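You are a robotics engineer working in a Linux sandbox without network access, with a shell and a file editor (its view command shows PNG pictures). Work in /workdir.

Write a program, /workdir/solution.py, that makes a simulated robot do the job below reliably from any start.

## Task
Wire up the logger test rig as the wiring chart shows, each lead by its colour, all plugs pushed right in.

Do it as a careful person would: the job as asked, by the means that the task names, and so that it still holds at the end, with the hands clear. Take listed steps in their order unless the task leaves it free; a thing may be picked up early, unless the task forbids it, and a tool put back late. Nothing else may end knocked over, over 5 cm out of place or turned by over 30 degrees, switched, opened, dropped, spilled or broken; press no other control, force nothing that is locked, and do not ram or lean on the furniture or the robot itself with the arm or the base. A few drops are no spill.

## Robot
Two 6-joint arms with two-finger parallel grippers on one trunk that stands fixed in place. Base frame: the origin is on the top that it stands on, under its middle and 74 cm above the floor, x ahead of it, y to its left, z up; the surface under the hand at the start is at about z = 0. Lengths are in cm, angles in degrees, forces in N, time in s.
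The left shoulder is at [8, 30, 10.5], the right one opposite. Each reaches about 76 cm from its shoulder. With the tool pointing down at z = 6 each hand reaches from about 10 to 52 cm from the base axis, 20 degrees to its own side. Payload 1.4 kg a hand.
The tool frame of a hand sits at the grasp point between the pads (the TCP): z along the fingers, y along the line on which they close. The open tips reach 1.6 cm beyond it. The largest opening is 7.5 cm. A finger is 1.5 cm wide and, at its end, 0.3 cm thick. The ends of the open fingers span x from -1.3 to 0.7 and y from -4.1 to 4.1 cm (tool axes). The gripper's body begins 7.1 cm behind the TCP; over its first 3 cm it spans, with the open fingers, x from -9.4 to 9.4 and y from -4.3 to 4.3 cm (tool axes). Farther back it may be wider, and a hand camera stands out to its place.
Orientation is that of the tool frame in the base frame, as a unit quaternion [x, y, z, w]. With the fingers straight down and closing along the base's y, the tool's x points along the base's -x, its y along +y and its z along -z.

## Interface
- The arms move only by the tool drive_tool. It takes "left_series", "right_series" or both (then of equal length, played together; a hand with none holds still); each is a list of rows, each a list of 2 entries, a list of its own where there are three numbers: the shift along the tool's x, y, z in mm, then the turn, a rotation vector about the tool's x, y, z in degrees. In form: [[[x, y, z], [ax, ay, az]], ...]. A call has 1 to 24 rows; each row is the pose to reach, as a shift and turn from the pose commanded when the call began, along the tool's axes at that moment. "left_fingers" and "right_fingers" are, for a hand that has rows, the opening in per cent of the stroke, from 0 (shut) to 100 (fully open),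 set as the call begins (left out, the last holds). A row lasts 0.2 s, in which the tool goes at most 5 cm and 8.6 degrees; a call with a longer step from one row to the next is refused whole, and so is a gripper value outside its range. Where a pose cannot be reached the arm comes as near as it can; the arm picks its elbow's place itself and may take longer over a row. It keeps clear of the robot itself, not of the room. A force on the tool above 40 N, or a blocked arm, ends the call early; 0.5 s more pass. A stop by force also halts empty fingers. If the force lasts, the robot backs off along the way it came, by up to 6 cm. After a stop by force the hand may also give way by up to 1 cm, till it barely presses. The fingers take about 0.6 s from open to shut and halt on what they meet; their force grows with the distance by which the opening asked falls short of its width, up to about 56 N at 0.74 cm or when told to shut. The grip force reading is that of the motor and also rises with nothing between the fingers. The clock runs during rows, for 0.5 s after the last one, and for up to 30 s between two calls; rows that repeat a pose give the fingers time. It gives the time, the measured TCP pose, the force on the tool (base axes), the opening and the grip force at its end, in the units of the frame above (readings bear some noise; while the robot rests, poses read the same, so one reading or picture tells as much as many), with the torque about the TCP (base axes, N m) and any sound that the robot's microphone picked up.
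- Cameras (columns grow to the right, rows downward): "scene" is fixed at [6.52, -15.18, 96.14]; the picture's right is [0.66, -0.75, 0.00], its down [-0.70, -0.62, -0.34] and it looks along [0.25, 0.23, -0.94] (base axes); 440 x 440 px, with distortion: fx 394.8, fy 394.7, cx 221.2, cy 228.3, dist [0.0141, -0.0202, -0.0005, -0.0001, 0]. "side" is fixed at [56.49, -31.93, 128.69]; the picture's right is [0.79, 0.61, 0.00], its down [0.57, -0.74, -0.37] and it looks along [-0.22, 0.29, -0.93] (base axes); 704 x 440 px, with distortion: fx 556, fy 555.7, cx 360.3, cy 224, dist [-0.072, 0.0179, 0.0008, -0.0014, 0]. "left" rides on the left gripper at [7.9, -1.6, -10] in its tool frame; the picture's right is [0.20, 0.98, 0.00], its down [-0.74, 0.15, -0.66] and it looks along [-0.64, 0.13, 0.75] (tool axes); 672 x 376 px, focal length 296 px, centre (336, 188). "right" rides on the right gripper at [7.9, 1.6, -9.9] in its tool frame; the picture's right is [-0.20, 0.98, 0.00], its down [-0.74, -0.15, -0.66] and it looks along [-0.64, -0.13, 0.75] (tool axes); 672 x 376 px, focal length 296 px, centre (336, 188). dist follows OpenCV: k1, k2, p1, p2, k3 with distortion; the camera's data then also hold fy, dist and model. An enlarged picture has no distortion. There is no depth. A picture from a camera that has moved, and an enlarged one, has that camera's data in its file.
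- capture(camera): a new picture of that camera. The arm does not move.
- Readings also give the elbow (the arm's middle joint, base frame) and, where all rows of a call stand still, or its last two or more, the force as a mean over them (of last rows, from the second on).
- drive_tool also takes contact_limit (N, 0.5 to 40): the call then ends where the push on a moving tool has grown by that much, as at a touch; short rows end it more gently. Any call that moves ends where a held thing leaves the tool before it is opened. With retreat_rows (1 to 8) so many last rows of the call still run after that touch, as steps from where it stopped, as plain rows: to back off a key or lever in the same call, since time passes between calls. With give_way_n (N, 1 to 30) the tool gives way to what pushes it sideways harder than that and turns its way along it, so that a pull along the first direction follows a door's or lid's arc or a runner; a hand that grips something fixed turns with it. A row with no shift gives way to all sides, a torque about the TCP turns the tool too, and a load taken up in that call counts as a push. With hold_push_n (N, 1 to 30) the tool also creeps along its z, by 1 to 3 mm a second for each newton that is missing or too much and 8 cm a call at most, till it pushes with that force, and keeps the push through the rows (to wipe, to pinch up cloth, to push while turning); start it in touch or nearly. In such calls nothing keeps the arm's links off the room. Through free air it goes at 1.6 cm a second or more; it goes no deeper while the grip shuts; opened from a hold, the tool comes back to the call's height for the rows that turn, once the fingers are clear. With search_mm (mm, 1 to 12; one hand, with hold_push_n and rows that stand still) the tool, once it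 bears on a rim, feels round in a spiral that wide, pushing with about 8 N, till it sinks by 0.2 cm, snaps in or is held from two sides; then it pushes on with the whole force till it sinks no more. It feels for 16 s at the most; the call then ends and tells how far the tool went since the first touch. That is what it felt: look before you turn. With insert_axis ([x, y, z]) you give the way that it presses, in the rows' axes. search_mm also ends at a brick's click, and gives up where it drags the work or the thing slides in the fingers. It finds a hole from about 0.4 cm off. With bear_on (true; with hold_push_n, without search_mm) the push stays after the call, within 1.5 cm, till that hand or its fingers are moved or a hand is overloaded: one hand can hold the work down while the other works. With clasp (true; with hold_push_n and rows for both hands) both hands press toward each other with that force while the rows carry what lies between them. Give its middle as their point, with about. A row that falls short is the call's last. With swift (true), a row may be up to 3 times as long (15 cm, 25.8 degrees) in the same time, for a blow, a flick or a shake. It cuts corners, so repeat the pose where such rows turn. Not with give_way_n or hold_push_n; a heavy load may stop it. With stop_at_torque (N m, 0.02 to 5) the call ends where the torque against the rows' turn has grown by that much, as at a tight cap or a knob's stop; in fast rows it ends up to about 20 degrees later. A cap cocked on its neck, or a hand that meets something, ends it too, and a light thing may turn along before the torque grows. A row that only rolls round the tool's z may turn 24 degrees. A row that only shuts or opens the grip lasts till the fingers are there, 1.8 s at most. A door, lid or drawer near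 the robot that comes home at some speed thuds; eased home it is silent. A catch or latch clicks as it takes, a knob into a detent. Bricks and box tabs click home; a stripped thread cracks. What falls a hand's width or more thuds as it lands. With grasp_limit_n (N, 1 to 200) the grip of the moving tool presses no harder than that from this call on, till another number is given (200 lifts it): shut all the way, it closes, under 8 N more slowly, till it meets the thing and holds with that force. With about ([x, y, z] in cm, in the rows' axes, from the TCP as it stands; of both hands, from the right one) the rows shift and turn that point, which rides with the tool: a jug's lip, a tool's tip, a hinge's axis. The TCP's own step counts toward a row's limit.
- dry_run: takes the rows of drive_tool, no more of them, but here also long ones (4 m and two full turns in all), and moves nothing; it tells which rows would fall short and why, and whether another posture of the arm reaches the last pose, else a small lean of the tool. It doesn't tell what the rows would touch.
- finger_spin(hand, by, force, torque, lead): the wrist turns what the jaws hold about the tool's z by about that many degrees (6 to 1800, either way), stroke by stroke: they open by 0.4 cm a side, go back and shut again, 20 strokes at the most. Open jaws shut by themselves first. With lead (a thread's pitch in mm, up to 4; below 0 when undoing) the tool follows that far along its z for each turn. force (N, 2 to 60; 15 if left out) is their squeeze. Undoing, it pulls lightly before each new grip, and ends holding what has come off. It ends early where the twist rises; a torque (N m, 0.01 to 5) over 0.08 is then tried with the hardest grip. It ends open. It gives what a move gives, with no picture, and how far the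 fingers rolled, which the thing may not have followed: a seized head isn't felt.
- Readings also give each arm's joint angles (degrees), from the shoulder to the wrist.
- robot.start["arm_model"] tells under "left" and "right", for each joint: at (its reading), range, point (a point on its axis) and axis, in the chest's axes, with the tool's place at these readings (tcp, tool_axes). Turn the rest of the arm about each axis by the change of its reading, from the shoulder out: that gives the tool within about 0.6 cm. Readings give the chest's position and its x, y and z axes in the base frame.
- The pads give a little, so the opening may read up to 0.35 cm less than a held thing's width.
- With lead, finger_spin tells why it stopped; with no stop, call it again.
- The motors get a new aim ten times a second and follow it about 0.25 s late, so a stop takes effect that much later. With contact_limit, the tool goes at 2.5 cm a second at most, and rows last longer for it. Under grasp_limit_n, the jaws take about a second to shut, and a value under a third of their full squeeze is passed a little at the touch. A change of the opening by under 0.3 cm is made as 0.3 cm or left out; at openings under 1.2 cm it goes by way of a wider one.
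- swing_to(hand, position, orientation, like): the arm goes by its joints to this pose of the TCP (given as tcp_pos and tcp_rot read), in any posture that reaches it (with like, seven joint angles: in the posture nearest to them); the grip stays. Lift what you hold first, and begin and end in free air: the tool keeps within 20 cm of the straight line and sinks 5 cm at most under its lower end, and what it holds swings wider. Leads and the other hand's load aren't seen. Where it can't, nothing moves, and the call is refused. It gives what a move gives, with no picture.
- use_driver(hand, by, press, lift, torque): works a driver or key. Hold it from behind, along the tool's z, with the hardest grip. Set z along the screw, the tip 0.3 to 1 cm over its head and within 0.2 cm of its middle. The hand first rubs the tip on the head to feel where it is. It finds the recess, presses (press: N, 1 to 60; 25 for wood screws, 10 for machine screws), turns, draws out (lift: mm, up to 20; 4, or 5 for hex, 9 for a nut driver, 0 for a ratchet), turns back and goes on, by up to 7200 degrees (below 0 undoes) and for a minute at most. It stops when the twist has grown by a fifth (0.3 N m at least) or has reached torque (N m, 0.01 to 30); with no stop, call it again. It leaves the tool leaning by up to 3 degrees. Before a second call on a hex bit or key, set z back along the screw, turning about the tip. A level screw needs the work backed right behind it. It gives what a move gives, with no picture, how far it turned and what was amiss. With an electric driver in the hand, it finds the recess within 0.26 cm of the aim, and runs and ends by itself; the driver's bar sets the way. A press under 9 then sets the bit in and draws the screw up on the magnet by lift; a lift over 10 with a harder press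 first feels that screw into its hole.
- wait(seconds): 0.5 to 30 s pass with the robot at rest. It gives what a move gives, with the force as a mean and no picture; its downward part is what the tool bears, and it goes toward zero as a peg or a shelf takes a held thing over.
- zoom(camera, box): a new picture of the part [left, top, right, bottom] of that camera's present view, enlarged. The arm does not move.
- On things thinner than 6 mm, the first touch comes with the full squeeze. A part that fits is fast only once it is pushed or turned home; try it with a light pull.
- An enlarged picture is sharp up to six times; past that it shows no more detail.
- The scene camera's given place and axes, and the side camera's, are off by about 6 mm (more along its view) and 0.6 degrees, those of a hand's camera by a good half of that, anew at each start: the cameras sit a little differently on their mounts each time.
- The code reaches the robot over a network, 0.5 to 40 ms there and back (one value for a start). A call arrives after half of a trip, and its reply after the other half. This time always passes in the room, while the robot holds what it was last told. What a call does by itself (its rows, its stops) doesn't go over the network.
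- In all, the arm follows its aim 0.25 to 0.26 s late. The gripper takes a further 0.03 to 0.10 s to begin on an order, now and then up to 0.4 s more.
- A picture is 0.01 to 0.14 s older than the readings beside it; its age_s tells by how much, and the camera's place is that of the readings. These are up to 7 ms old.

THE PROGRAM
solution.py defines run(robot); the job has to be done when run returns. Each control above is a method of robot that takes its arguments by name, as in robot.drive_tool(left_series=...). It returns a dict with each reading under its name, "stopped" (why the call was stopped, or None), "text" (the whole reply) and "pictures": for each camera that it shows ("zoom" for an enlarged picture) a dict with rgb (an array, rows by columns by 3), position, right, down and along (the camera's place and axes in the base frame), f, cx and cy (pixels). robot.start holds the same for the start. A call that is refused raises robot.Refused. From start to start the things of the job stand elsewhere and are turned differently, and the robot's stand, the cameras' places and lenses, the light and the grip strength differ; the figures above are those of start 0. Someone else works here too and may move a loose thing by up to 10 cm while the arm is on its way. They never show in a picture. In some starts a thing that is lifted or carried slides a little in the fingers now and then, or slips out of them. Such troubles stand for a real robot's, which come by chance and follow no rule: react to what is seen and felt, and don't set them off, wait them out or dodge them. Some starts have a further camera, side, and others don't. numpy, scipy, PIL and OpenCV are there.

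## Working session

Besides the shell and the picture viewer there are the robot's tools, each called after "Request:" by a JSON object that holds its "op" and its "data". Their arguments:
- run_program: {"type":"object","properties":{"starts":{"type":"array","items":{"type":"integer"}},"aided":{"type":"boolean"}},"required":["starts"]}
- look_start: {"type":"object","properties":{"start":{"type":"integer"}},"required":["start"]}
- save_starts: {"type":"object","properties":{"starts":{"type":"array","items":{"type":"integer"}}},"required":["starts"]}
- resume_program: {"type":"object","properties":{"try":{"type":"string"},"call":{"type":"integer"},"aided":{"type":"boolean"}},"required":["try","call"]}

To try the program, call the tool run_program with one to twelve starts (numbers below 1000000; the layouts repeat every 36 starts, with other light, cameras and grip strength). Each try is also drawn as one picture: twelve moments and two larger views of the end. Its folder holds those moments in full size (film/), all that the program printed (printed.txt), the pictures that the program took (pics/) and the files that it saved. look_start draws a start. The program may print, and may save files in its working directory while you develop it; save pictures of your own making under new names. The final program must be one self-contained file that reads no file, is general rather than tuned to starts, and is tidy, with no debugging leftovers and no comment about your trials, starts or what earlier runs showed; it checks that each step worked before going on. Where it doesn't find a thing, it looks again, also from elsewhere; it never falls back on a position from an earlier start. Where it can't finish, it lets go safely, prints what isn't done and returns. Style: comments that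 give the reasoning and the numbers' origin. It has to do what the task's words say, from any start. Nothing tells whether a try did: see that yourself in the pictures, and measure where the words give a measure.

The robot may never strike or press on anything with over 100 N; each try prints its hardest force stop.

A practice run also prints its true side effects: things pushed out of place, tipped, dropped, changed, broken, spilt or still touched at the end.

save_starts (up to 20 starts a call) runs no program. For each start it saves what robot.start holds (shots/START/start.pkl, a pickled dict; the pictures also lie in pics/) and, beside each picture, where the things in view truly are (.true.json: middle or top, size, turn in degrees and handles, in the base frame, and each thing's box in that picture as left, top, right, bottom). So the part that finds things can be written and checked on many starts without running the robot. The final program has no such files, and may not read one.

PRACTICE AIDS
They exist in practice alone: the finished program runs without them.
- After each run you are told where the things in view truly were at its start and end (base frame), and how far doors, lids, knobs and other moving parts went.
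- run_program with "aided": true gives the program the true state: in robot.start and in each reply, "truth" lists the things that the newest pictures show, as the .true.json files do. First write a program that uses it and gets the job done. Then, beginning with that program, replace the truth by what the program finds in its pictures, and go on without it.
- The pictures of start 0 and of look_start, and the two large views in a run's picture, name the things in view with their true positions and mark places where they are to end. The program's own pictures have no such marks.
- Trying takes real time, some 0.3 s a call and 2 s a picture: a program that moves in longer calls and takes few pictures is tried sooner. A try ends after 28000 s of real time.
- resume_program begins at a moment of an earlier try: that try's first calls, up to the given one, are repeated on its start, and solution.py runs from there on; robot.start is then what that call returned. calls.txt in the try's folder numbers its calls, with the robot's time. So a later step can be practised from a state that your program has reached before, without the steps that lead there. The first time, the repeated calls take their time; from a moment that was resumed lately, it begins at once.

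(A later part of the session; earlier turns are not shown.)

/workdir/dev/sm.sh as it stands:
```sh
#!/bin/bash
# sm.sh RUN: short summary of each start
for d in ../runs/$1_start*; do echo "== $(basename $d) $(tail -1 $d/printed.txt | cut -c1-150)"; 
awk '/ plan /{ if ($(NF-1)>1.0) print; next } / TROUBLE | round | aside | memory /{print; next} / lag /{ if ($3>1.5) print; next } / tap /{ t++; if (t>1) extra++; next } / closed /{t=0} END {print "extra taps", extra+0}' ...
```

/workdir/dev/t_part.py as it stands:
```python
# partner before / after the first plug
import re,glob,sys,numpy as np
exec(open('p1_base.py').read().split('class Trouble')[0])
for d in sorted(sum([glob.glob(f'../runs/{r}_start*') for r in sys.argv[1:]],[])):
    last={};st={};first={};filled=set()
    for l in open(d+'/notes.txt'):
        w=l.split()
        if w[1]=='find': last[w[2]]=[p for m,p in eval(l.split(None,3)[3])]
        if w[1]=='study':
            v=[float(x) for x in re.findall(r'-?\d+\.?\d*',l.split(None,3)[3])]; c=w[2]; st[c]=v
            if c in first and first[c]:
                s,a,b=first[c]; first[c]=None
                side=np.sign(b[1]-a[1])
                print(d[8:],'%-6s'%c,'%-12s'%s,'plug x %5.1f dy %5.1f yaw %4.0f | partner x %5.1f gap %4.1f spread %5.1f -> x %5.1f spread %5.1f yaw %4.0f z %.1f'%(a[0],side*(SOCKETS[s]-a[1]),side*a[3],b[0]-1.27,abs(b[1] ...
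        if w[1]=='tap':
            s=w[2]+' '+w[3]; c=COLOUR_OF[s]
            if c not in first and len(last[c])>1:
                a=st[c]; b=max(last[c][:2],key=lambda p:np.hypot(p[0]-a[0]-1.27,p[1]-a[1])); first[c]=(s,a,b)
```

```bash
cd /workdir/dev; rm -rf ../runs/017_start26; python3 t_part.py 017 019 | tail -n +15; ./sm.sh 019 14
```

```text
017_start5 white  RECEIVER PPS plug x -14.0 dy  -9.4 yaw   18 | partner x -15.4 gap  4.2 spread  13.6 -> x -15.1 spread  13.0 yaw   29 z 0.6
017_start5 orange RECEIVER TX  plug x  -5.8 dy  -8.7 yaw    9 | partner x  -6.6 gap  4.1 spread  12.8 -> x  -6.3 spread  12.2 yaw   36 z 0.6
017_start5 green  RECEIVER RX  plug x  -6.2 dy  -2.8 yaw  -10 | partner x  -5.5 gap  3.8 spread   6.5 -> x  -5.3 spread   6.6 yaw   10 z 0.6
017_start5 black  SUPPLY GND   plug x -10.5 dy -20.0 yaw   -6 | partner x -10.1 gap  3.9 spread  23.9 -> x  -9.6 spread  22.6 yaw   67 z 0.6
017_start5 yellow SENSOR SCL   plug x  -5.3 dy  -2.8 yaw    8 | partner x  -5.9 gap  4.1 spread   6.9 -> x  -5.8 spread   6.7 yaw   12 z 0.6
017_start5 red    SUPPLY PWR   plug x  -6.8 dy  -5.3 yaw   10 | partner x  -7.5 gap  4.2 spread   9.5 -> x  -7.3 spread   9.1 yaw   27 z 0.6
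017_start5 blue   SENSOR SDA   plug x -10.9 dy -10.4 yaw   -9 | partner x -10.4 gap  3.7 spread  14.1 -> x  -9.7 spread  13.9 yaw   52 z 0.6
019_start1 white  RECEIVER PPS plug x -11.2 dy  -6.3 yaw    0 | partner x -11.2 gap  4.0 spread  10.3 -> x -10.6 spread  10.4 yaw   51 z 0.6
019_start1 orange RECEIVER TX  plug x -11.0 dy  -7.1 yaw    4 | partner x -11.3 gap  4.1 spread  11.2 -> x -10.6 spread  11.0 yaw   54 z 0.6
019_start1 green  RECEIVER RX  plug x -11.2 dy  -5.6 yaw  -37 | partner x  -9.1 gap  2.4 spread   8.0 -> x  -8.1 spread   8.9 yaw   31 z 0.6
019_start1 yellow LOGGER SCL   plug x -11.6 dy  -8.8 yaw   11 | partner x -12.6 gap  4.2 spread  13.0 -> x -12.1 spread  13.4 yaw   59 z 0.6
019_start1 blue   SENSOR SDA   plug x  -8.2 dy  -8.4 yaw  -16 | partner x  -7.2 gap  3.4 spread  11.8 -> x  -6.7 spread  11.7 yaw   30 z 0.5
019_start1 red    LOGGER PWR   plug x -12.6 dy  -7.4 yaw  -16 | partner x -11.5 gap  3.5 spread  10.9 -> x  -9.7 spread  12.2 yaw   49 z 0.6
019_start1 black  LOGGER GND   plug x  -8.3 dy  -2.5 yaw    2 | partner x  -8.7 gap  4.0 spread   6.5 -> x  -2.8 spread   9.8 yaw   24 z 0.7
019_start2 green  LOGGER TX    plug x -10.2 dy -14.8 yaw  -16 | partner x -10.2 gap  3.3 spread  18.1 -> x  -9.2 spread  17.2 yaw   59 z 0.6
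019_start2 white  RECEIVER PPS plug x  -7.4 dy -11.2 yaw    9 | partner x  -8.0 gap  4.1 spread  15.3 -> x  -7.8 spread  15.0 yaw   23 z 0.6
019_start2 orange RECEIVER TX  plug x  -9.9 dy -13.4 yaw   11 | partner x -10.7 gap  4.2 spread  17.6 -> x -10.2 spread  16.9 yaw   60 z 0.6
019_start2 black  SUPPLY GND   plug x -10.4 dy -14.9 yaw    3 | partner x -10.7 gap  4.0 spread  18.9 -> x -10.0 spread  18.0 yaw   58 z 0.6
019_start2 yellow LOGGER SCL   plug x  -7.1 dy -13.8 yaw   -7 | partner x  -7.2 gap  3.8 spread  17.6 -> x  -6.8 spread  17.3 yaw   32 z 0.6
019_start2 red    SUPPLY PWR   plug x  -7.2 dy  -3.8 yaw   11 | partner x  -7.8 gap  2.9 spread   6.7 -> x  -7.1 spread   7.2 yaw   11 z 0.6
019_start2 blue   SENSOR SDA   plug x  -7.8 dy  -9.8 yaw   52 | partner x -10.0 gap  5.1 spread  14.9 -> x -11.3 spread  10.9 yaw   54 z 0.6
019_start26 white  RECEIVER PPS plug x -11.5 dy -12.4 yaw   38 | partner x -14.1 gap  4.0 spread  16.4 -> x -13.5 spread  15.5 yaw   65 z 0.7
019_start26 green  RECEIVER RX  plug x  -6.0 dy   2.9 yaw   25 | partner x  -7.8 gap  4.2 spread   1.3 -> x  -2.7 spread   2.4 yaw   -5 z 0.6
019_start26 orange RECEIVER TX  plug x  -6.5 dy -12.0 yaw    8 | partner x  -7.0 gap  4.1 spread  16.1 -> x  -6.6 spread  15.5 yaw   56 z 0.6
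019_start26 yellow LOGGER SCL   plug x -12.4 dy -12.6 yaw  -28 | partner x  -8.7 gap  4.4 spread  17.0 -> x  -8.4 spread  16.5 yaw   49 z 0.6
019_start26 red    SUPPLY PWR   plug x  -6.0 dy  -2.1 yaw   -6 | partner x  -5.5 gap  3.8 spread   5.9 -> x  -5.4 spread   5.9 yaw    9 z 0.6
019_start26 black  LOGGER GND   plug x  -8.9 dy   2.6 yaw  -15 | partner x  -8.0 gap  3.6 spread   1.0 -> x  -2.8 spread   2.8 yaw    3 z 0.6
019_start26 blue   SENSOR SDA   plug x   5.3 dy -17.5 yaw   38 | partner x   2.6 gap  3.9 spread  21.4 -> x  -2.6 spread  16.9 yaw   38 z 0.6
019_start3 white  LOGGER PPS   plug x  -8.9 dy  -3.0 yaw  -14 | partner x  -8.0 gap  3.6 spread   6.6 -> x  -7.2 spread   7.6 yaw   32 z 0.6
019_start3 orange RECEIVER TX  plug x  -8.2 dy  -8.2 yaw    5 | partner x  -8.5 gap  4.1 spread  12.3 -> x  -8.2 spread  12.0 yaw   39 z 0.6
019_start3 green  RECEIVER RX  plug x -14.6 dy   0.8 yaw  -12 | partner x -13.8 gap  3.7 spread   2.9 -> x  -7.1 spread   7.7 yaw   41 z 0.5
019_start3 yellow LOGGER SCL   plug x  -8.3 dy -12.3 yaw  -23 | partner x  -6.9 gap  3.2 spread  15.5 -> x  -9.4 spread  14.8 yaw   15 z 0.6
019_start3 black  LOGGER GND   plug x  -6.0 dy  -1.9 yaw  -10 | partner x  -5.3 gap  3.7 spread   5.6 -> x  -2.7 spread   6.4 yaw    3 z 0.6
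019_start3 blue   SENSOR SDA   plug x -10.3 dy  -7.5 yaw  -28 | partner x  -8.5 gap  2.9 spread  10.4 -> x  -7.7 spread  10.6 yaw   33 z 0.6
019_start3 red    LOGGER PWR   plug x -15.8 dy  -7.1 yaw   10 | partner x -16.5 gap  4.2 spread  11.3 -> x -15.6 spread  11.6 yaw   76 z 0.7
019_start4 yellow LOGGER SCL   plug x  -5.8 dy  -9.3 yaw   -9 | partner x  -5.2 gap  3.7 spread  13.0 -> x  -5.3 spread  13.0 yaw   15 z 0.6
019_start4 black  LOGGER GND   plug x  -4.9 dy  -6.0 yaw    3 | partner x  -5.0 gap  4.0 spread  10.0 -> x  -2.7 spread  10.7 yaw   37 z 0.6
019_start4 blue   LOGGER SDA   plug x -12.4 dy -19.4 yaw  -10 | partner x -11.7 gap  3.7 spread  23.1 -> x -10.3 spread  24.2 yaw   71 z 0.5
019_start4 red    LOGGER PWR   plug x -16.8 dy  -0.8 yaw    5 | partner x -17.2 gap  4.1 spread   4.9 -> x -10.7 spread  13.1 yaw   58 z 0.6
019_start4 orange RECEIVER TX  plug x  -8.9 dy  -3.5 yaw  -18 | partner x  -7.8 gap  3.3 spread   6.8 -> x  -6.6 spread   7.5 yaw   29 z 0.6
019_start4 white  LOGGER PPS   plug x -11.1 dy  -6.5 yaw    0 | partner x -11.1 gap  3.9 spread  10.4 -> x -10.6 spread  10.2 yaw   41 z 0.6
019_start4 green  RECEIVER RX  plug x -13.3 dy  -5.3 yaw   -6 | partner x -12.9 gap  3.9 spread   9.2 -> x -11.9 spread   9.7 yaw   59 z 0.5
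019_start6 white  LOGGER PPS   plug x  -9.6 dy  -5.2 yaw  -12 | partner x  -8.8 gap  3.7 spread   8.9 -> x  -8.1 spread   9.0 yaw   38 z 0.6
019_start6 orange RECEIVER TX  plug x  -6.8 dy  -6.7 yaw    3 | partner x  -7.0 gap  4.0 spread  10.7 -> x  -6.8 spread  10.4 yaw   32 z 0.6
019_start6 green  RECEIVER RX  plug x   6.7 dy  -8.6 yaw    4 | partner x   6.5 gap  4.1 spread  12.7 -> x   4.1 spread  12.0 yaw   10 z 0.6
019_start6 yellow SENSOR SCL   plug x  -7.5 dy  -4.0 yaw   22 | partner x  -7.0 gap  3.9 spread   7.9 -> x  -6.3 spread   8.1 yaw   12 z 0.6
019_start6 blue   SENSOR SDA   plug x  -7.4 dy  -9.5 yaw   -2 | partner x  -7.3 gap  4.0 spread  13.5 -> x  -6.9 spread  13.2 yaw   35 z 0.6
019_start6 red    LOGGER PWR   plug x  -7.4 dy  -4.4 yaw   21 | partner x  -7.1 gap  5.4 spread   9.8 -> x  -6.7 spread   9.6 yaw   28 z 0.6
019_start6 black  SUPPLY GND   plug x  -7.7 dy -21.9 yaw  -14 | partner x  -6.8 gap  3.5 spread  25.4 -> x  -7.2 spread  22.9 yaw   40 z 0.6
== 019_start1 All 14 plugs are right in.
400 plan LOGGER SCL left plugging [42. 2.1 0. 8. 2.6] cost 1.11 1.98
718 plan SUPPLY GND left cable [20. 6. -22. 14. 3.35] cost 2.83 1.99
730 TROUBLE black the fingers did not close on the plug alone
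748 plan SUPPLY GND right body [0. 2.2 180. -14. 2.6] cost 3.56 1.74
760 aside [-10.54 -1.49 0.6] -19.22 1.25
871 round 14
872 memory 355 cpu 72.82
extra taps 0
== 019_start2 All 14 plugs are right in.
208 plan LOGGER PPS right plugging [35. 1.8 0. 8. 2.6] cost 1.07 1.38
592 plan SENSOR SCL left plugging [35. 1.8 0. 16. 2.6] cost 1.63 1.88
640 plan LOGGER PWR left plugging [42. 2.1 0. -8. 2.05] cost 1.62 2.21
701 plan SENSOR SDA left plugging [35. 1.8 0. -16. 2.05] cost 1.41 1.90
840 round 14
841 memory 329 cpu 60.27
extra taps 1
== 019_start26 All 14 plugs are right in.
256 plan LOGGER TX right cable [35. 4.8 0. 14. 2.05] cost 2.76 2.11
268 TROUBLE green the fingers did not close on the plug alone
288 plan LOGGER TX right cable [35. 4.8 0. -14. 2.05] cost 3.75 2.14
302 TROUBLE green the fingers did not close on the plug alone
369 plan LOGGER TX right cable [35. 6. 0. -14. 2.05] cost 4.32 2.35
377 TROUBLE green the fingers did not close on the plug alone
394 plan LOGGER TX right cable [20. 4.8 0. -14. 2.05] cost 5.42 2.05
409 TROUBLE green the fingers did not close on the plug alone
437 TROUBLE green the fingers did not close on the plug alone
454 plan LOGGER TX right cable [35. 4.8 0. -14. 2.05] cost 8.17 2.09
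469 TROUBLE green the fingers did not close on the plug alone
486 plan LOGGER TX right plugging [42. 1.8 0. -16. 2.05] cost 1.90 2.21
609 TROUBLE yellow stopped in row 3 (left hand): the held thing left the tool; the commanded pose is now the m
743 plan SUPPLY PWR left plugging [35. 2.1 0. 16. 2.05] cost 1.94 2.68
== 019_start3 All 14 plugs are right in.
46 plan RECEIVER RX right plugging [35. 1.8 0. 16. 2.6] cost 1.40 2.45
144 plan RECEIVER PPS right plugging [35. 1.8 0. -16. 2.05] cost 1.08 1.86
498 plan SUPPLY GND left cable [20. 4.8 0. -14. 2.05] cost 3.14 2.30
514 TROUBLE black the fingers did not close on the plug alone
532 plan SUPPLY GND left cable [35. 4.8 0. 0. 2.05] cost 2.26 1.08
540 TROUBLE black the fingers did not close on the plug alone
558 plan SUPPLY GND right body [0. 2.2 180. 0. 2.05] cost 3.94 1.51
563 TROUBLE black the plug has moved
581 plan SUPPLY GND left cable [35. 6. 0. -14. 2.6] cost 4.75 1.55
589 TROUBLE black the fingers did not close on the plug alone
607 plan SUPPLY GND left plugging [42. 2.1 -15. 8. 2.57] cost 2.07 1.22
623 TROUBLE black the fingers did not close on the plug alone
863 TROUBLE red the fingers did not close on the plug alone
963 round 14
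== 019_start4 All 14 plugs are right in.
799 round 14
800 memory 323 cpu 54.77
extra taps 0
== 019_start6 All 14 plugs are right in.
604 plan LOGGER PWR left plugging [35. 1.8 0. 16. 2.05] cost 1.75 2.58
660 plan LOGGER SDA left plugging [35. 1.8 0. -8. 2.6] cost 1.58 1.63
728 plan SUPPLY PWR left plugging [35. 1.8 0. 8. 2.05] cost 2.25 2.71
788 plan LOGGER GND left plugging [35. 2.1 0. 0. 2.05] cost 2.39 2.62
1013 round 14
1014 memory 381 cpu 68.98
extra taps 0
```

```bash
cd /workdir/dev; for d in ../runs/017_start* ../runs/019_start*; do awk -v d=$(basename $d) '/ plan /{p=$0} / closed /{ if ($0 !~ / 0$/ || p !~ /plugging/) print d, p, "|", $0}' $d/notes.txt; done | sed -e 's/  */ /g; s/\[ /[/g; s/ \]/]/g; s/plan //; s/_start/:/' | cut -c1-190
```

```text
017:0 46 RECEIVER RX right plugging [35. 1.8 0. 0. 2.6] cost 0.00 0.00 | 53 closed 1.22 [0.01 0.03 -0.04] [0 0 0]
017:0 94 RECEIVER PPS right plugging [35. 1.8 0. -8. 2.6] cost 0.10 0.36 | 101 closed 1.22 [-0.03 0.03 -0.04] [0 0 0]
017:0 143 LOGGER PPS right plugging [35. 1.8 0. 0. 2.6] cost 0.00 0.00 | 150 closed 1.22 [0.03 0.01 0.06] [0 0 0]
017:0 191 RECEIVER TX right plugging [35. 1.8 0. 16. 2.6] cost 0.41 0.87 | 201 closed 1.07 [-0. -0.05 0.04] [0 0 0]
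017:0 244 LOGGER RX right plugging [35. 1.8 0. 0. 2.6] cost 0.00 0.00 | 252 closed 1.22 [-0.02 0.03 0.03] [0 0 0]
017:0 294 LOGGER TX right plugging [35. 1.8 0. 0. 2.6] cost 0.00 0.00 | 301 closed 1.22 [0.03 -0.05 -0.] [0 0 0]
017:0 351 LOGGER SCL left plugging [35. 1.8 0. -8. 2.6] cost 0.10 0.23 | 358 closed 1.22 [-0.06 -0.03 0.01] [0 0 0]
017:0 402 SENSOR SCL left plugging [35. 1.8 0. 0. 2.6] cost 0.00 0.00 | 409 closed 1.22 [0.02 -0.04 0.] [0 0 0]
017:0 452 LOGGER GND left plugging [35. 1.8 0. 0. 2.6] cost 0.00 0.00 | 459 closed 1.22 [-0.04 -0.01 0.07] [0 0 0]
017:0 499 LOGGER PWR left plugging [35. 1.8 0. 0. 2.6] cost 0.00 0.00 | 506 closed 1.22 [-0.12 0.03 -0.11] [0 0 0]
017:0 549 SENSOR SDA left plugging [35. 1.8 0. 0. 2.6] cost 0.00 0.00 | 556 closed 1.22 [-0. -0.08 0.] [0 0 0]
017:0 599 LOGGER SDA left plugging [35. 1.8 0. 0. 2.6] cost 0.00 0.00 | 606 closed 1.22 [-0.01 -0.03 -0.06] [0 0 0]
017:0 654 SUPPLY PWR left plugging [35. 1.8 0. 0. 2.6] cost 0.00 0.00 | 661 closed 1.22 [-0.05 -0.01 -0.13] [0 0 0]
017:0 705 SUPPLY GND left plugging [35. 1.8 0. 0. 2.05] cost 1.65 1.56 | 720 closed 1.16 [0.21 -0.3 0.15] [-1.04 0.41 -1.5]
017:17 46 LOGGER RX right plugging [35. 1.8 0. 0. 2.6] cost 0.00 0.00 | 53 closed 1.22 [-0.04 0.06 -0.06] [0 0 0]
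017:17 95 LOGGER TX right plugging [35. 1.8 0. 0. 2.6] cost 0.00 0.00 | 102 closed 1.23 [-0.07 -0.02 -0.18] [0 0 0]
017:17 148 RECEIVER RX right plugging [35. 1.8 0. 0. 2.6] cost 0.00 0.00 | 155 closed 1.22 [-0. 0.05 0.01] [0 0 0]
017:17 196 RECEIVER PPS right plugging [35. 1.8 0. 0. 2.6] cost 0.00 0.00 | 203 closed 1.22 [-0.11 0.11 -0.07] [0 0 0]
017:17 246 LOGGER PPS right plugging [35. 1.8 0. 16. 2.6] cost 0.30 0.73 | 253 closed 1.06 [0.02 0.13 0.01] [0 0 0]
017:17 293 RECEIVER TX right plugging [35. 1.8 0. 0. 2.6] cost 0.00 0.00 | 301 closed 1.22 [-0.07 -0.01 0.04] [0 0 0]
017:17 349 SUPPLY GND right cable [35. 6. 0. 0. 2.6] cost 1.80 2.65 | 356 closed 0.00 [0.12 -0.05 0.11] [0 0 0]
017:17 375 SUPPLY GND right plugging [35. 1.8 0. 0. 2.6] cost 2.66 2.66 | 382 closed 1.18 [0.1 0. 0.09] [0 0 0]
017:17 436 LOGGER GND right plugging [35. 1.8 0. 0. 2.6] cost 0.00 0.00 | 444 closed 1.22 [0.11 -0.01 -0.02] [-0.3 0.22 -0.16]
017:17 543 LOGGER SCL left plugging [35. 1.8 0. 0. 2.6] cost 0.00 0.00 | 550 closed 1.22 [0.09 -0.04 -0.11] [0 0 0]
017:17 619 SENSOR SCL left cable [35. 6. 0. -14. 2.6] cost 1.90 2.95 | 626 closed 0.00 [-0.04 -0.05 -0.13] [0 0 0]
017:17 643 SENSOR SCL left plugging [42. 2.1 0. -16. 2.6] cost 2.56 3.03 | 650 closed 1.06 [0.2 -0.05 0.22] [0 0 0]
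017:17 692 SENSOR SDA left plugging [35. 1.8 0. -16. 2.6] cost 0.47 0.65 | 699 closed 1.08 [0.05 -0. 0.16] [0 0 0]
017:17 747 LOGGER SDA left plugging [35. 1.8 0. -8. 2.6] cost 0.10 0.00 | 754 closed 1.20 [0.17 0.07 0.08] [0 0 0]
017:17 805 SUPPLY PWR left plugging [35. 1.8 0. 0. 2.6] cost 0.00 0.00 | 812 closed 1.22 [0.09 -0.06 -0.11] [0 0 0]
017:17 855 LOGGER PWR left plugging [42. 1.8 0. 0. 2.6] cost 0.10 0.60 | 863 closed 1.23 [-0.02 0.06 -0.13] [0 0 0]
017:5 46 RECEIVER RX right plugging [35. 1.8 0. 0. 2.6] cost 0.00 0.00 | 54 closed 1.22 [0.03 -0.05 -0.] [0 0 0]
017:5 95 RECEIVER PPS right plugging [35. 1.8 0. 0. 2.6] cost 0.00 0.00 | 102 closed 1.22 [0.08 0.1 -0.04] [0 0 0]
017:5 150 LOGGER PPS right plugging [42. 2.1 0. 16. 2.05] cost 1.37 2.48 | 157 closed 1.05 [0.03 -0.02 -0.1] [0 0 0]
017:5 200 RECEIVER TX right plugging [35. 1.8 0. 0. 2.6] cost 0.00 0.00 | 207 closed 1.22 [0.12 0.07 0.13] [0 0 0]
017:5 249 LOGGER RX right plugging [35. 1.8 0. 0. 2.6] cost 0.00 0.00 | 257 closed 1.22 [0.05 0.04 0.04] [0 0 0]
017:5 299 LOGGER TX right plugging [35. 1.8 0. 0. 2.6] cost 0.04 0.04 | 306 closed 1.22 [-0.04 0.09 -0.04] [0 0 0]
017:5 353 SUPPLY PWR left plugging [35. 1.8 0. 0. 2.6] cost 0.00 0.00 | 360 closed 1.22 [-0.09 -0.07 -0.06] [0 0 0]
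017:5 403 SUPPLY GND left plugging [35. 1.8 0. 0. 2.6] cost 0.00 0.00 | 412 closed 1.22 [0.04 -0. 0.05] [0 0 0]
017:5 459 LOGGER GND left plugging [35. 1.8 0. 0. 2.6] cost 0.00 0.00 | 466 closed 1.22 [0.12 -0.02 0.15] [0 0 0]
017:5 518 SENSOR SCL left plugging [35. 1.8 0. -8. 2.6] cost 0.10 0.12 | 527 closed 1.22 [-0.03 0.01 0.1] [0 0 0]
017:5 568 LOGGER SCL right plugging [35. 1.8 0. -16. 2.05] cost 0.61 1.10 | 577 closed 1.05 [0.12 0.02 0.08] [0 0 0]
017:5 630 LOGGER PWR left plugging [42. 2.1 0. 0. 2.6] cost 1.74 3.04 | 637 closed 1.22 [0.04 -0.01 0.09] [0 0 0]
017:5 682 SENSOR SDA left plugging [35. 1.8 0. 0. 2.6] cost 0.00 0.00 | 689 closed 1.22 [0.01 0.13 -0.01] [0 0 0]
017:5 735 LOGGER SDA left plugging [35. 1.8 0. 0. 2.6] cost 0.00 0.00 | 742 closed 1.22 [0.13 -0.06 0.01] [0 0 0]
019:1 400 LOGGER SCL left plugging [42. 2.1 0. 8. 2.6] cost 1.11 1.98 | 411 closed 1.08 [0.21 -0.07 0.22] [-0.14 1.01 1.14 2. -0.99 -0.17]
019:1 718 SUPPLY GND left cable [20. 6. -22. 14. 3.35] cost 2.83 1.99 | 730 closed 0.00 [0.1 -0.02 0.13] [-0.05 0.44 -0.04 0.2 -0.01 -0.12]
019:1 748 SUPPLY GND right body [0. 2.2 180. -14. 2.6] cost 3.56 1.74 | 760 closed 1.12 [-0.02 -0.09 0.07] [-0.09 0.83 -0.05 -0.17 0.05 -0.08]
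019:2 150 RECEIVER PPS right plugging [35. 1.8 0. 0. 2.6] cost 0.00 0.00 | 161 closed 1.23 [0.15 -0.1 -0.05] [0.02 -0.1 0.06 0.5 0.5 0.08]
019:2 208 LOGGER PPS right plugging [35. 1.8 0. 8. 2.6] cost 1.07 1.38 | 217 closed 1.19 [0.07 0.06 0.01] [0.03 -0.31 0.3 0.4 -0.27 -0.21]
019:2 258 RECEIVER TX right plugging [35. 1.8 0. 0. 2.6] cost 0.00 0.00 | 268 closed 1.23 [0.2 -0.02 -0.06] [0.15 -0.31 0.35 0.45 0.11 0.3]
019:2 316 LOGGER RX right plugging [35. 1.8 0. 0. 2.6] cost 0.00 0.00 | 324 closed 1.23 [0.06 0.08 0.06] [0.22 -0.31 0.18 0.46 -0.03 0.08]
019:2 430 SUPPLY GND left plugging [35. 1.8 15. 16. 3.12] cost 0.55 2.04 | 438 closed 1.08 [0.01 0.03 -0.14] [-0.04 -0.18 0.73 -0.17 0.16 0.06]
019:2 535 LOGGER SCL right plugging [35. 1.8 0. 0. 2.6] cost 0.00 0.00 | 546 closed 1.23 [0.05 -0.06 0.02] [-0.04 -0.16 0.34 0.18 -0.22 0.27]
019:26 201 RECEIVER TX right plugging [35. 1.8 0. 0. 2.6] cost 0.00 0.00 | 212 closed 1.22 [0.12 0.06 0.13] [0.09 -0.21 0.14 0.48 -0.25 -0.04]
019:26 256 LOGGER TX right cable [35. 4.8 0. 14. 2.05] cost 2.76 2.11 | 268 closed 0.00 [-0.08 0.08 -0.18] [0.29 0.17 0.81 3.84 -0.19 0.02]
019:26 288 LOGGER TX right cable [35. 4.8 0. -14. 2.05] cost 3.75 2.14 | 302 closed 0.02 [-0.51 -0.26 -0.24] [-0.17 -0.25 0.71 1.87 0.2 0.19]
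019:26 369 LOGGER TX right cable [35. 6. 0. -14. 2.05] cost 4.32 2.35 | 377 closed 0.00 [0.1 0.11 -0.21] [0.01 -0.17 0.36 0.06 -0.09 0.1]
019:26 394 LOGGER TX right cable [20. 4.8 0. -14. 2.05] cost 5.42 2.05 | 409 closed 0.00 [-0.47 -0.55 -0.01] [-0.18 0.49 0.99 2.56 0.33 0.26]
019:26 426 LOGGER TX right plugging [35. 2.1 15. -8. 2.57] cost 1.00 0.60 | 437 closed 0.00 [-0.27 -0.13 0.] [0.15 0.14 0.3 1.76 0.08 0.22]
019:26 454 LOGGER TX right cable [35. 4.8 0. -14. 2.05] cost 8.17 2.09 | 469 closed 0.00 [-0.11 -0.3 -0.15] [-0.03 0.38 1.04 3.39 1.5 0.27]
019:26 486 LOGGER TX right plugging [42. 1.8 0. -16. 2.05] cost 1.90 2.21 | 496 closed 1.06 [0.16 -0.01 0.15] [0.03 -0.73 0.19 0.56 0.14 0.28]
019:26 843 SUPPLY GND left cable [35. 4.8 0. 14. 2.05] cost 2.63 2.24 | 854 closed 0.00 [0.03 -0.14 -0.34] [-0.16 1.77 1.39 0.87 -1.46 0.01]
019:26 871 SUPPLY GND left cable [35. 6. 0. 14. 2.6] cost 3.10 1.96 | 879 closed 0.00 [0.1 -0.07 0.06] 0
019:26 896 SUPPLY GND left cable [35. 6. 0. 14. 2.6] cost 4.60 2.12 | 903 closed 0.00 [0.01 0.02 -0.02] 0
019:26 920 SUPPLY GND right body [0. 2.2 180. -14. 2.05] cost 4.69 2.38 | 937 closed 0.00 [0.63 0.8 1.35] [-1.1 2. 2. 5. 2.7 -0.17]
019:26 956 SUPPLY GND right body [0. 2.2 180. -14. 2.05] cost 6.35 2.46 | 973 closed 0.00 [0.64 0.77 1.39] [-1.76 2. 2. 5. 2.35 -3.27]
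019:26 992 SUPPLY GND left cable [35. 4.8 0. 14. 2.05] cost 7.54 2.44 | 1007 closed 0.00 [-0.18 0.37 -0.11] [-0.35 0.44 1.2 1.63 0.73 -0.04]
019:26 1024 SUPPLY GND left cable [35. 6. 0. 14. 2.6] cost 5.23 2.08 | 1032 closed 0.00 [0.03 -0.01 0.03] 0
019:26 1049 SUPPLY GND left cable [35. 6. 0. 14. 2.05] cost 6.96 2.19 | 1057 closed 0.00 [-0.01 -0.09 -0.02] 0
019:26 1276 SUPPLY GND left cable [20. 4.8 22. -14. 3.35] cost 9.04 1.69 | 1289 closed 0.00 [0.24 -0.58 -0.17] [-0.31 2. 1.55 -0.25 0.19 -0.58]
019:26 1306 SUPPLY GND left plugging [42. 2.1 15. 0. 2.57] cost 1.55 1.16 | 1317 closed 1.18 [0.15 -0.03 0.15] [-0.15 0.68 0.4 1.23 -0.53 0.13]
019:3 498 SUPPLY GND left cable [20. 4.8 0. -14. 2.05] cost 3.14 2.30 | 514 closed 0.00 [0.27 -0.76 -0.02] [0.93 2. 0.57 -4.95 -2.85 0.53]
019:3 532 SUPPLY GND left cable [35. 4.8 0. 0. 2.05] cost 2.26 1.08 | 540 closed 0.00 [-0.05 0.05 -0.11] 0
019:3 581 SUPPLY GND left cable [35. 6. 0. -14. 2.6] cost 4.75 1.55 | 589 closed 0.00 [-0.06 -0.02 -0.03] 0
019:3 607 SUPPLY GND left plugging [42. 2.1 -15. 8. 2.57] cost 2.07 1.22 | 623 closed 0.00 [0.06 -0.75 0.55] [2. 2. 0.79 1.32 -5. 0.81]
019:6 157 RECEIVER PPS right plugging [35. 1.8 0. 0. 2.6] cost 0.00 0.00 | 167 closed 1.22 [0.05 0.01 0.02] [0.07 -0.45 0.56 -0.02 0.07 0.02]
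019:6 317 RECEIVER RX right plugging [35. 1.8 15. 8. 2.57] cost 0.50 0.00 | 326 closed 1.16 [0.2 0.01 0.1] [0.08 0.1 0.23 0.03 -0.07 0.19]
019:6 429 SENSOR SCL left plugging [35. 1.8 0. 16. 2.6] cost 0.99 1.05 | 438 closed 1.05 [0.17 0.01 0.09] [0.74 -1.03 0.01 3.29 -1.25 1.35]
019:6 485 LOGGER SCL left plugging [35. 1.8 0. 0. 2.6] cost 0.00 0.00 | 495 closed 1.22 [-0.03 -0.07 -0.09] [0.89 -1.22 0.73 2.58 -1.17 1.42]
019:6 544 SENSOR SDA left plugging [35. 1.8 0. -8. 2.6] cost 0.28 0.80 | 554 closed 1.22 [0.19 0.13 -0.02] [-0.14 -0.97 -0.16 3.73 -0.37 -0.16]
019:6 604 LOGGER PWR left plugging [35. 1.8 0. 16. 2.05] cost 1.75 2.58 | 616 closed 1.05 [0.01 0.02 -0.02] [0.26 -0.05 0.61 0.67 -0.34 0.28]
019:6 660 LOGGER SDA left plugging [35. 1.8 0. -8. 2.6] cost 1.58 1.63 | 674 closed 1.22 [0.12 0.01 0.09] [0.03 -0.2 0.07 0.61 -0.15 -0.02]
019:6 728 SUPPLY PWR left plugging [35. 1.8 0. 8. 2.05] cost 2.25 2.71 | 741 closed 1.22 [-0.02 -0.2 -0.18] [0.73 0.44 1.09 0.33 -2.64 0.24]
019:6 788 LOGGER GND left plugging [35. 2.1 0. 0. 2.05] cost 2.39 2.62 | 801 closed 1.22 [0.13 0.03 -0.09] [0.03 -0.15 0.4 0.94 -0.56 0.64]
019:6 853 SUPPLY GND left plugging [35. 1.8 0. -8. 2.6] cost 0.10 0.28 | 863 closed 1.22 [0.09 0.04 -0.06] [0.03 -0.34 0.16 1.1 -0.19 -0.08]
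019:6 912 SUPPLY GND left plugging [42. 1.8 0. -8. 2.6] cost 0.20 0.00 | 922 closed 1.22 [0.07 -0.01 0.03] [0.08 -1.43 0.57 2.35 -0.39 0.58]
```

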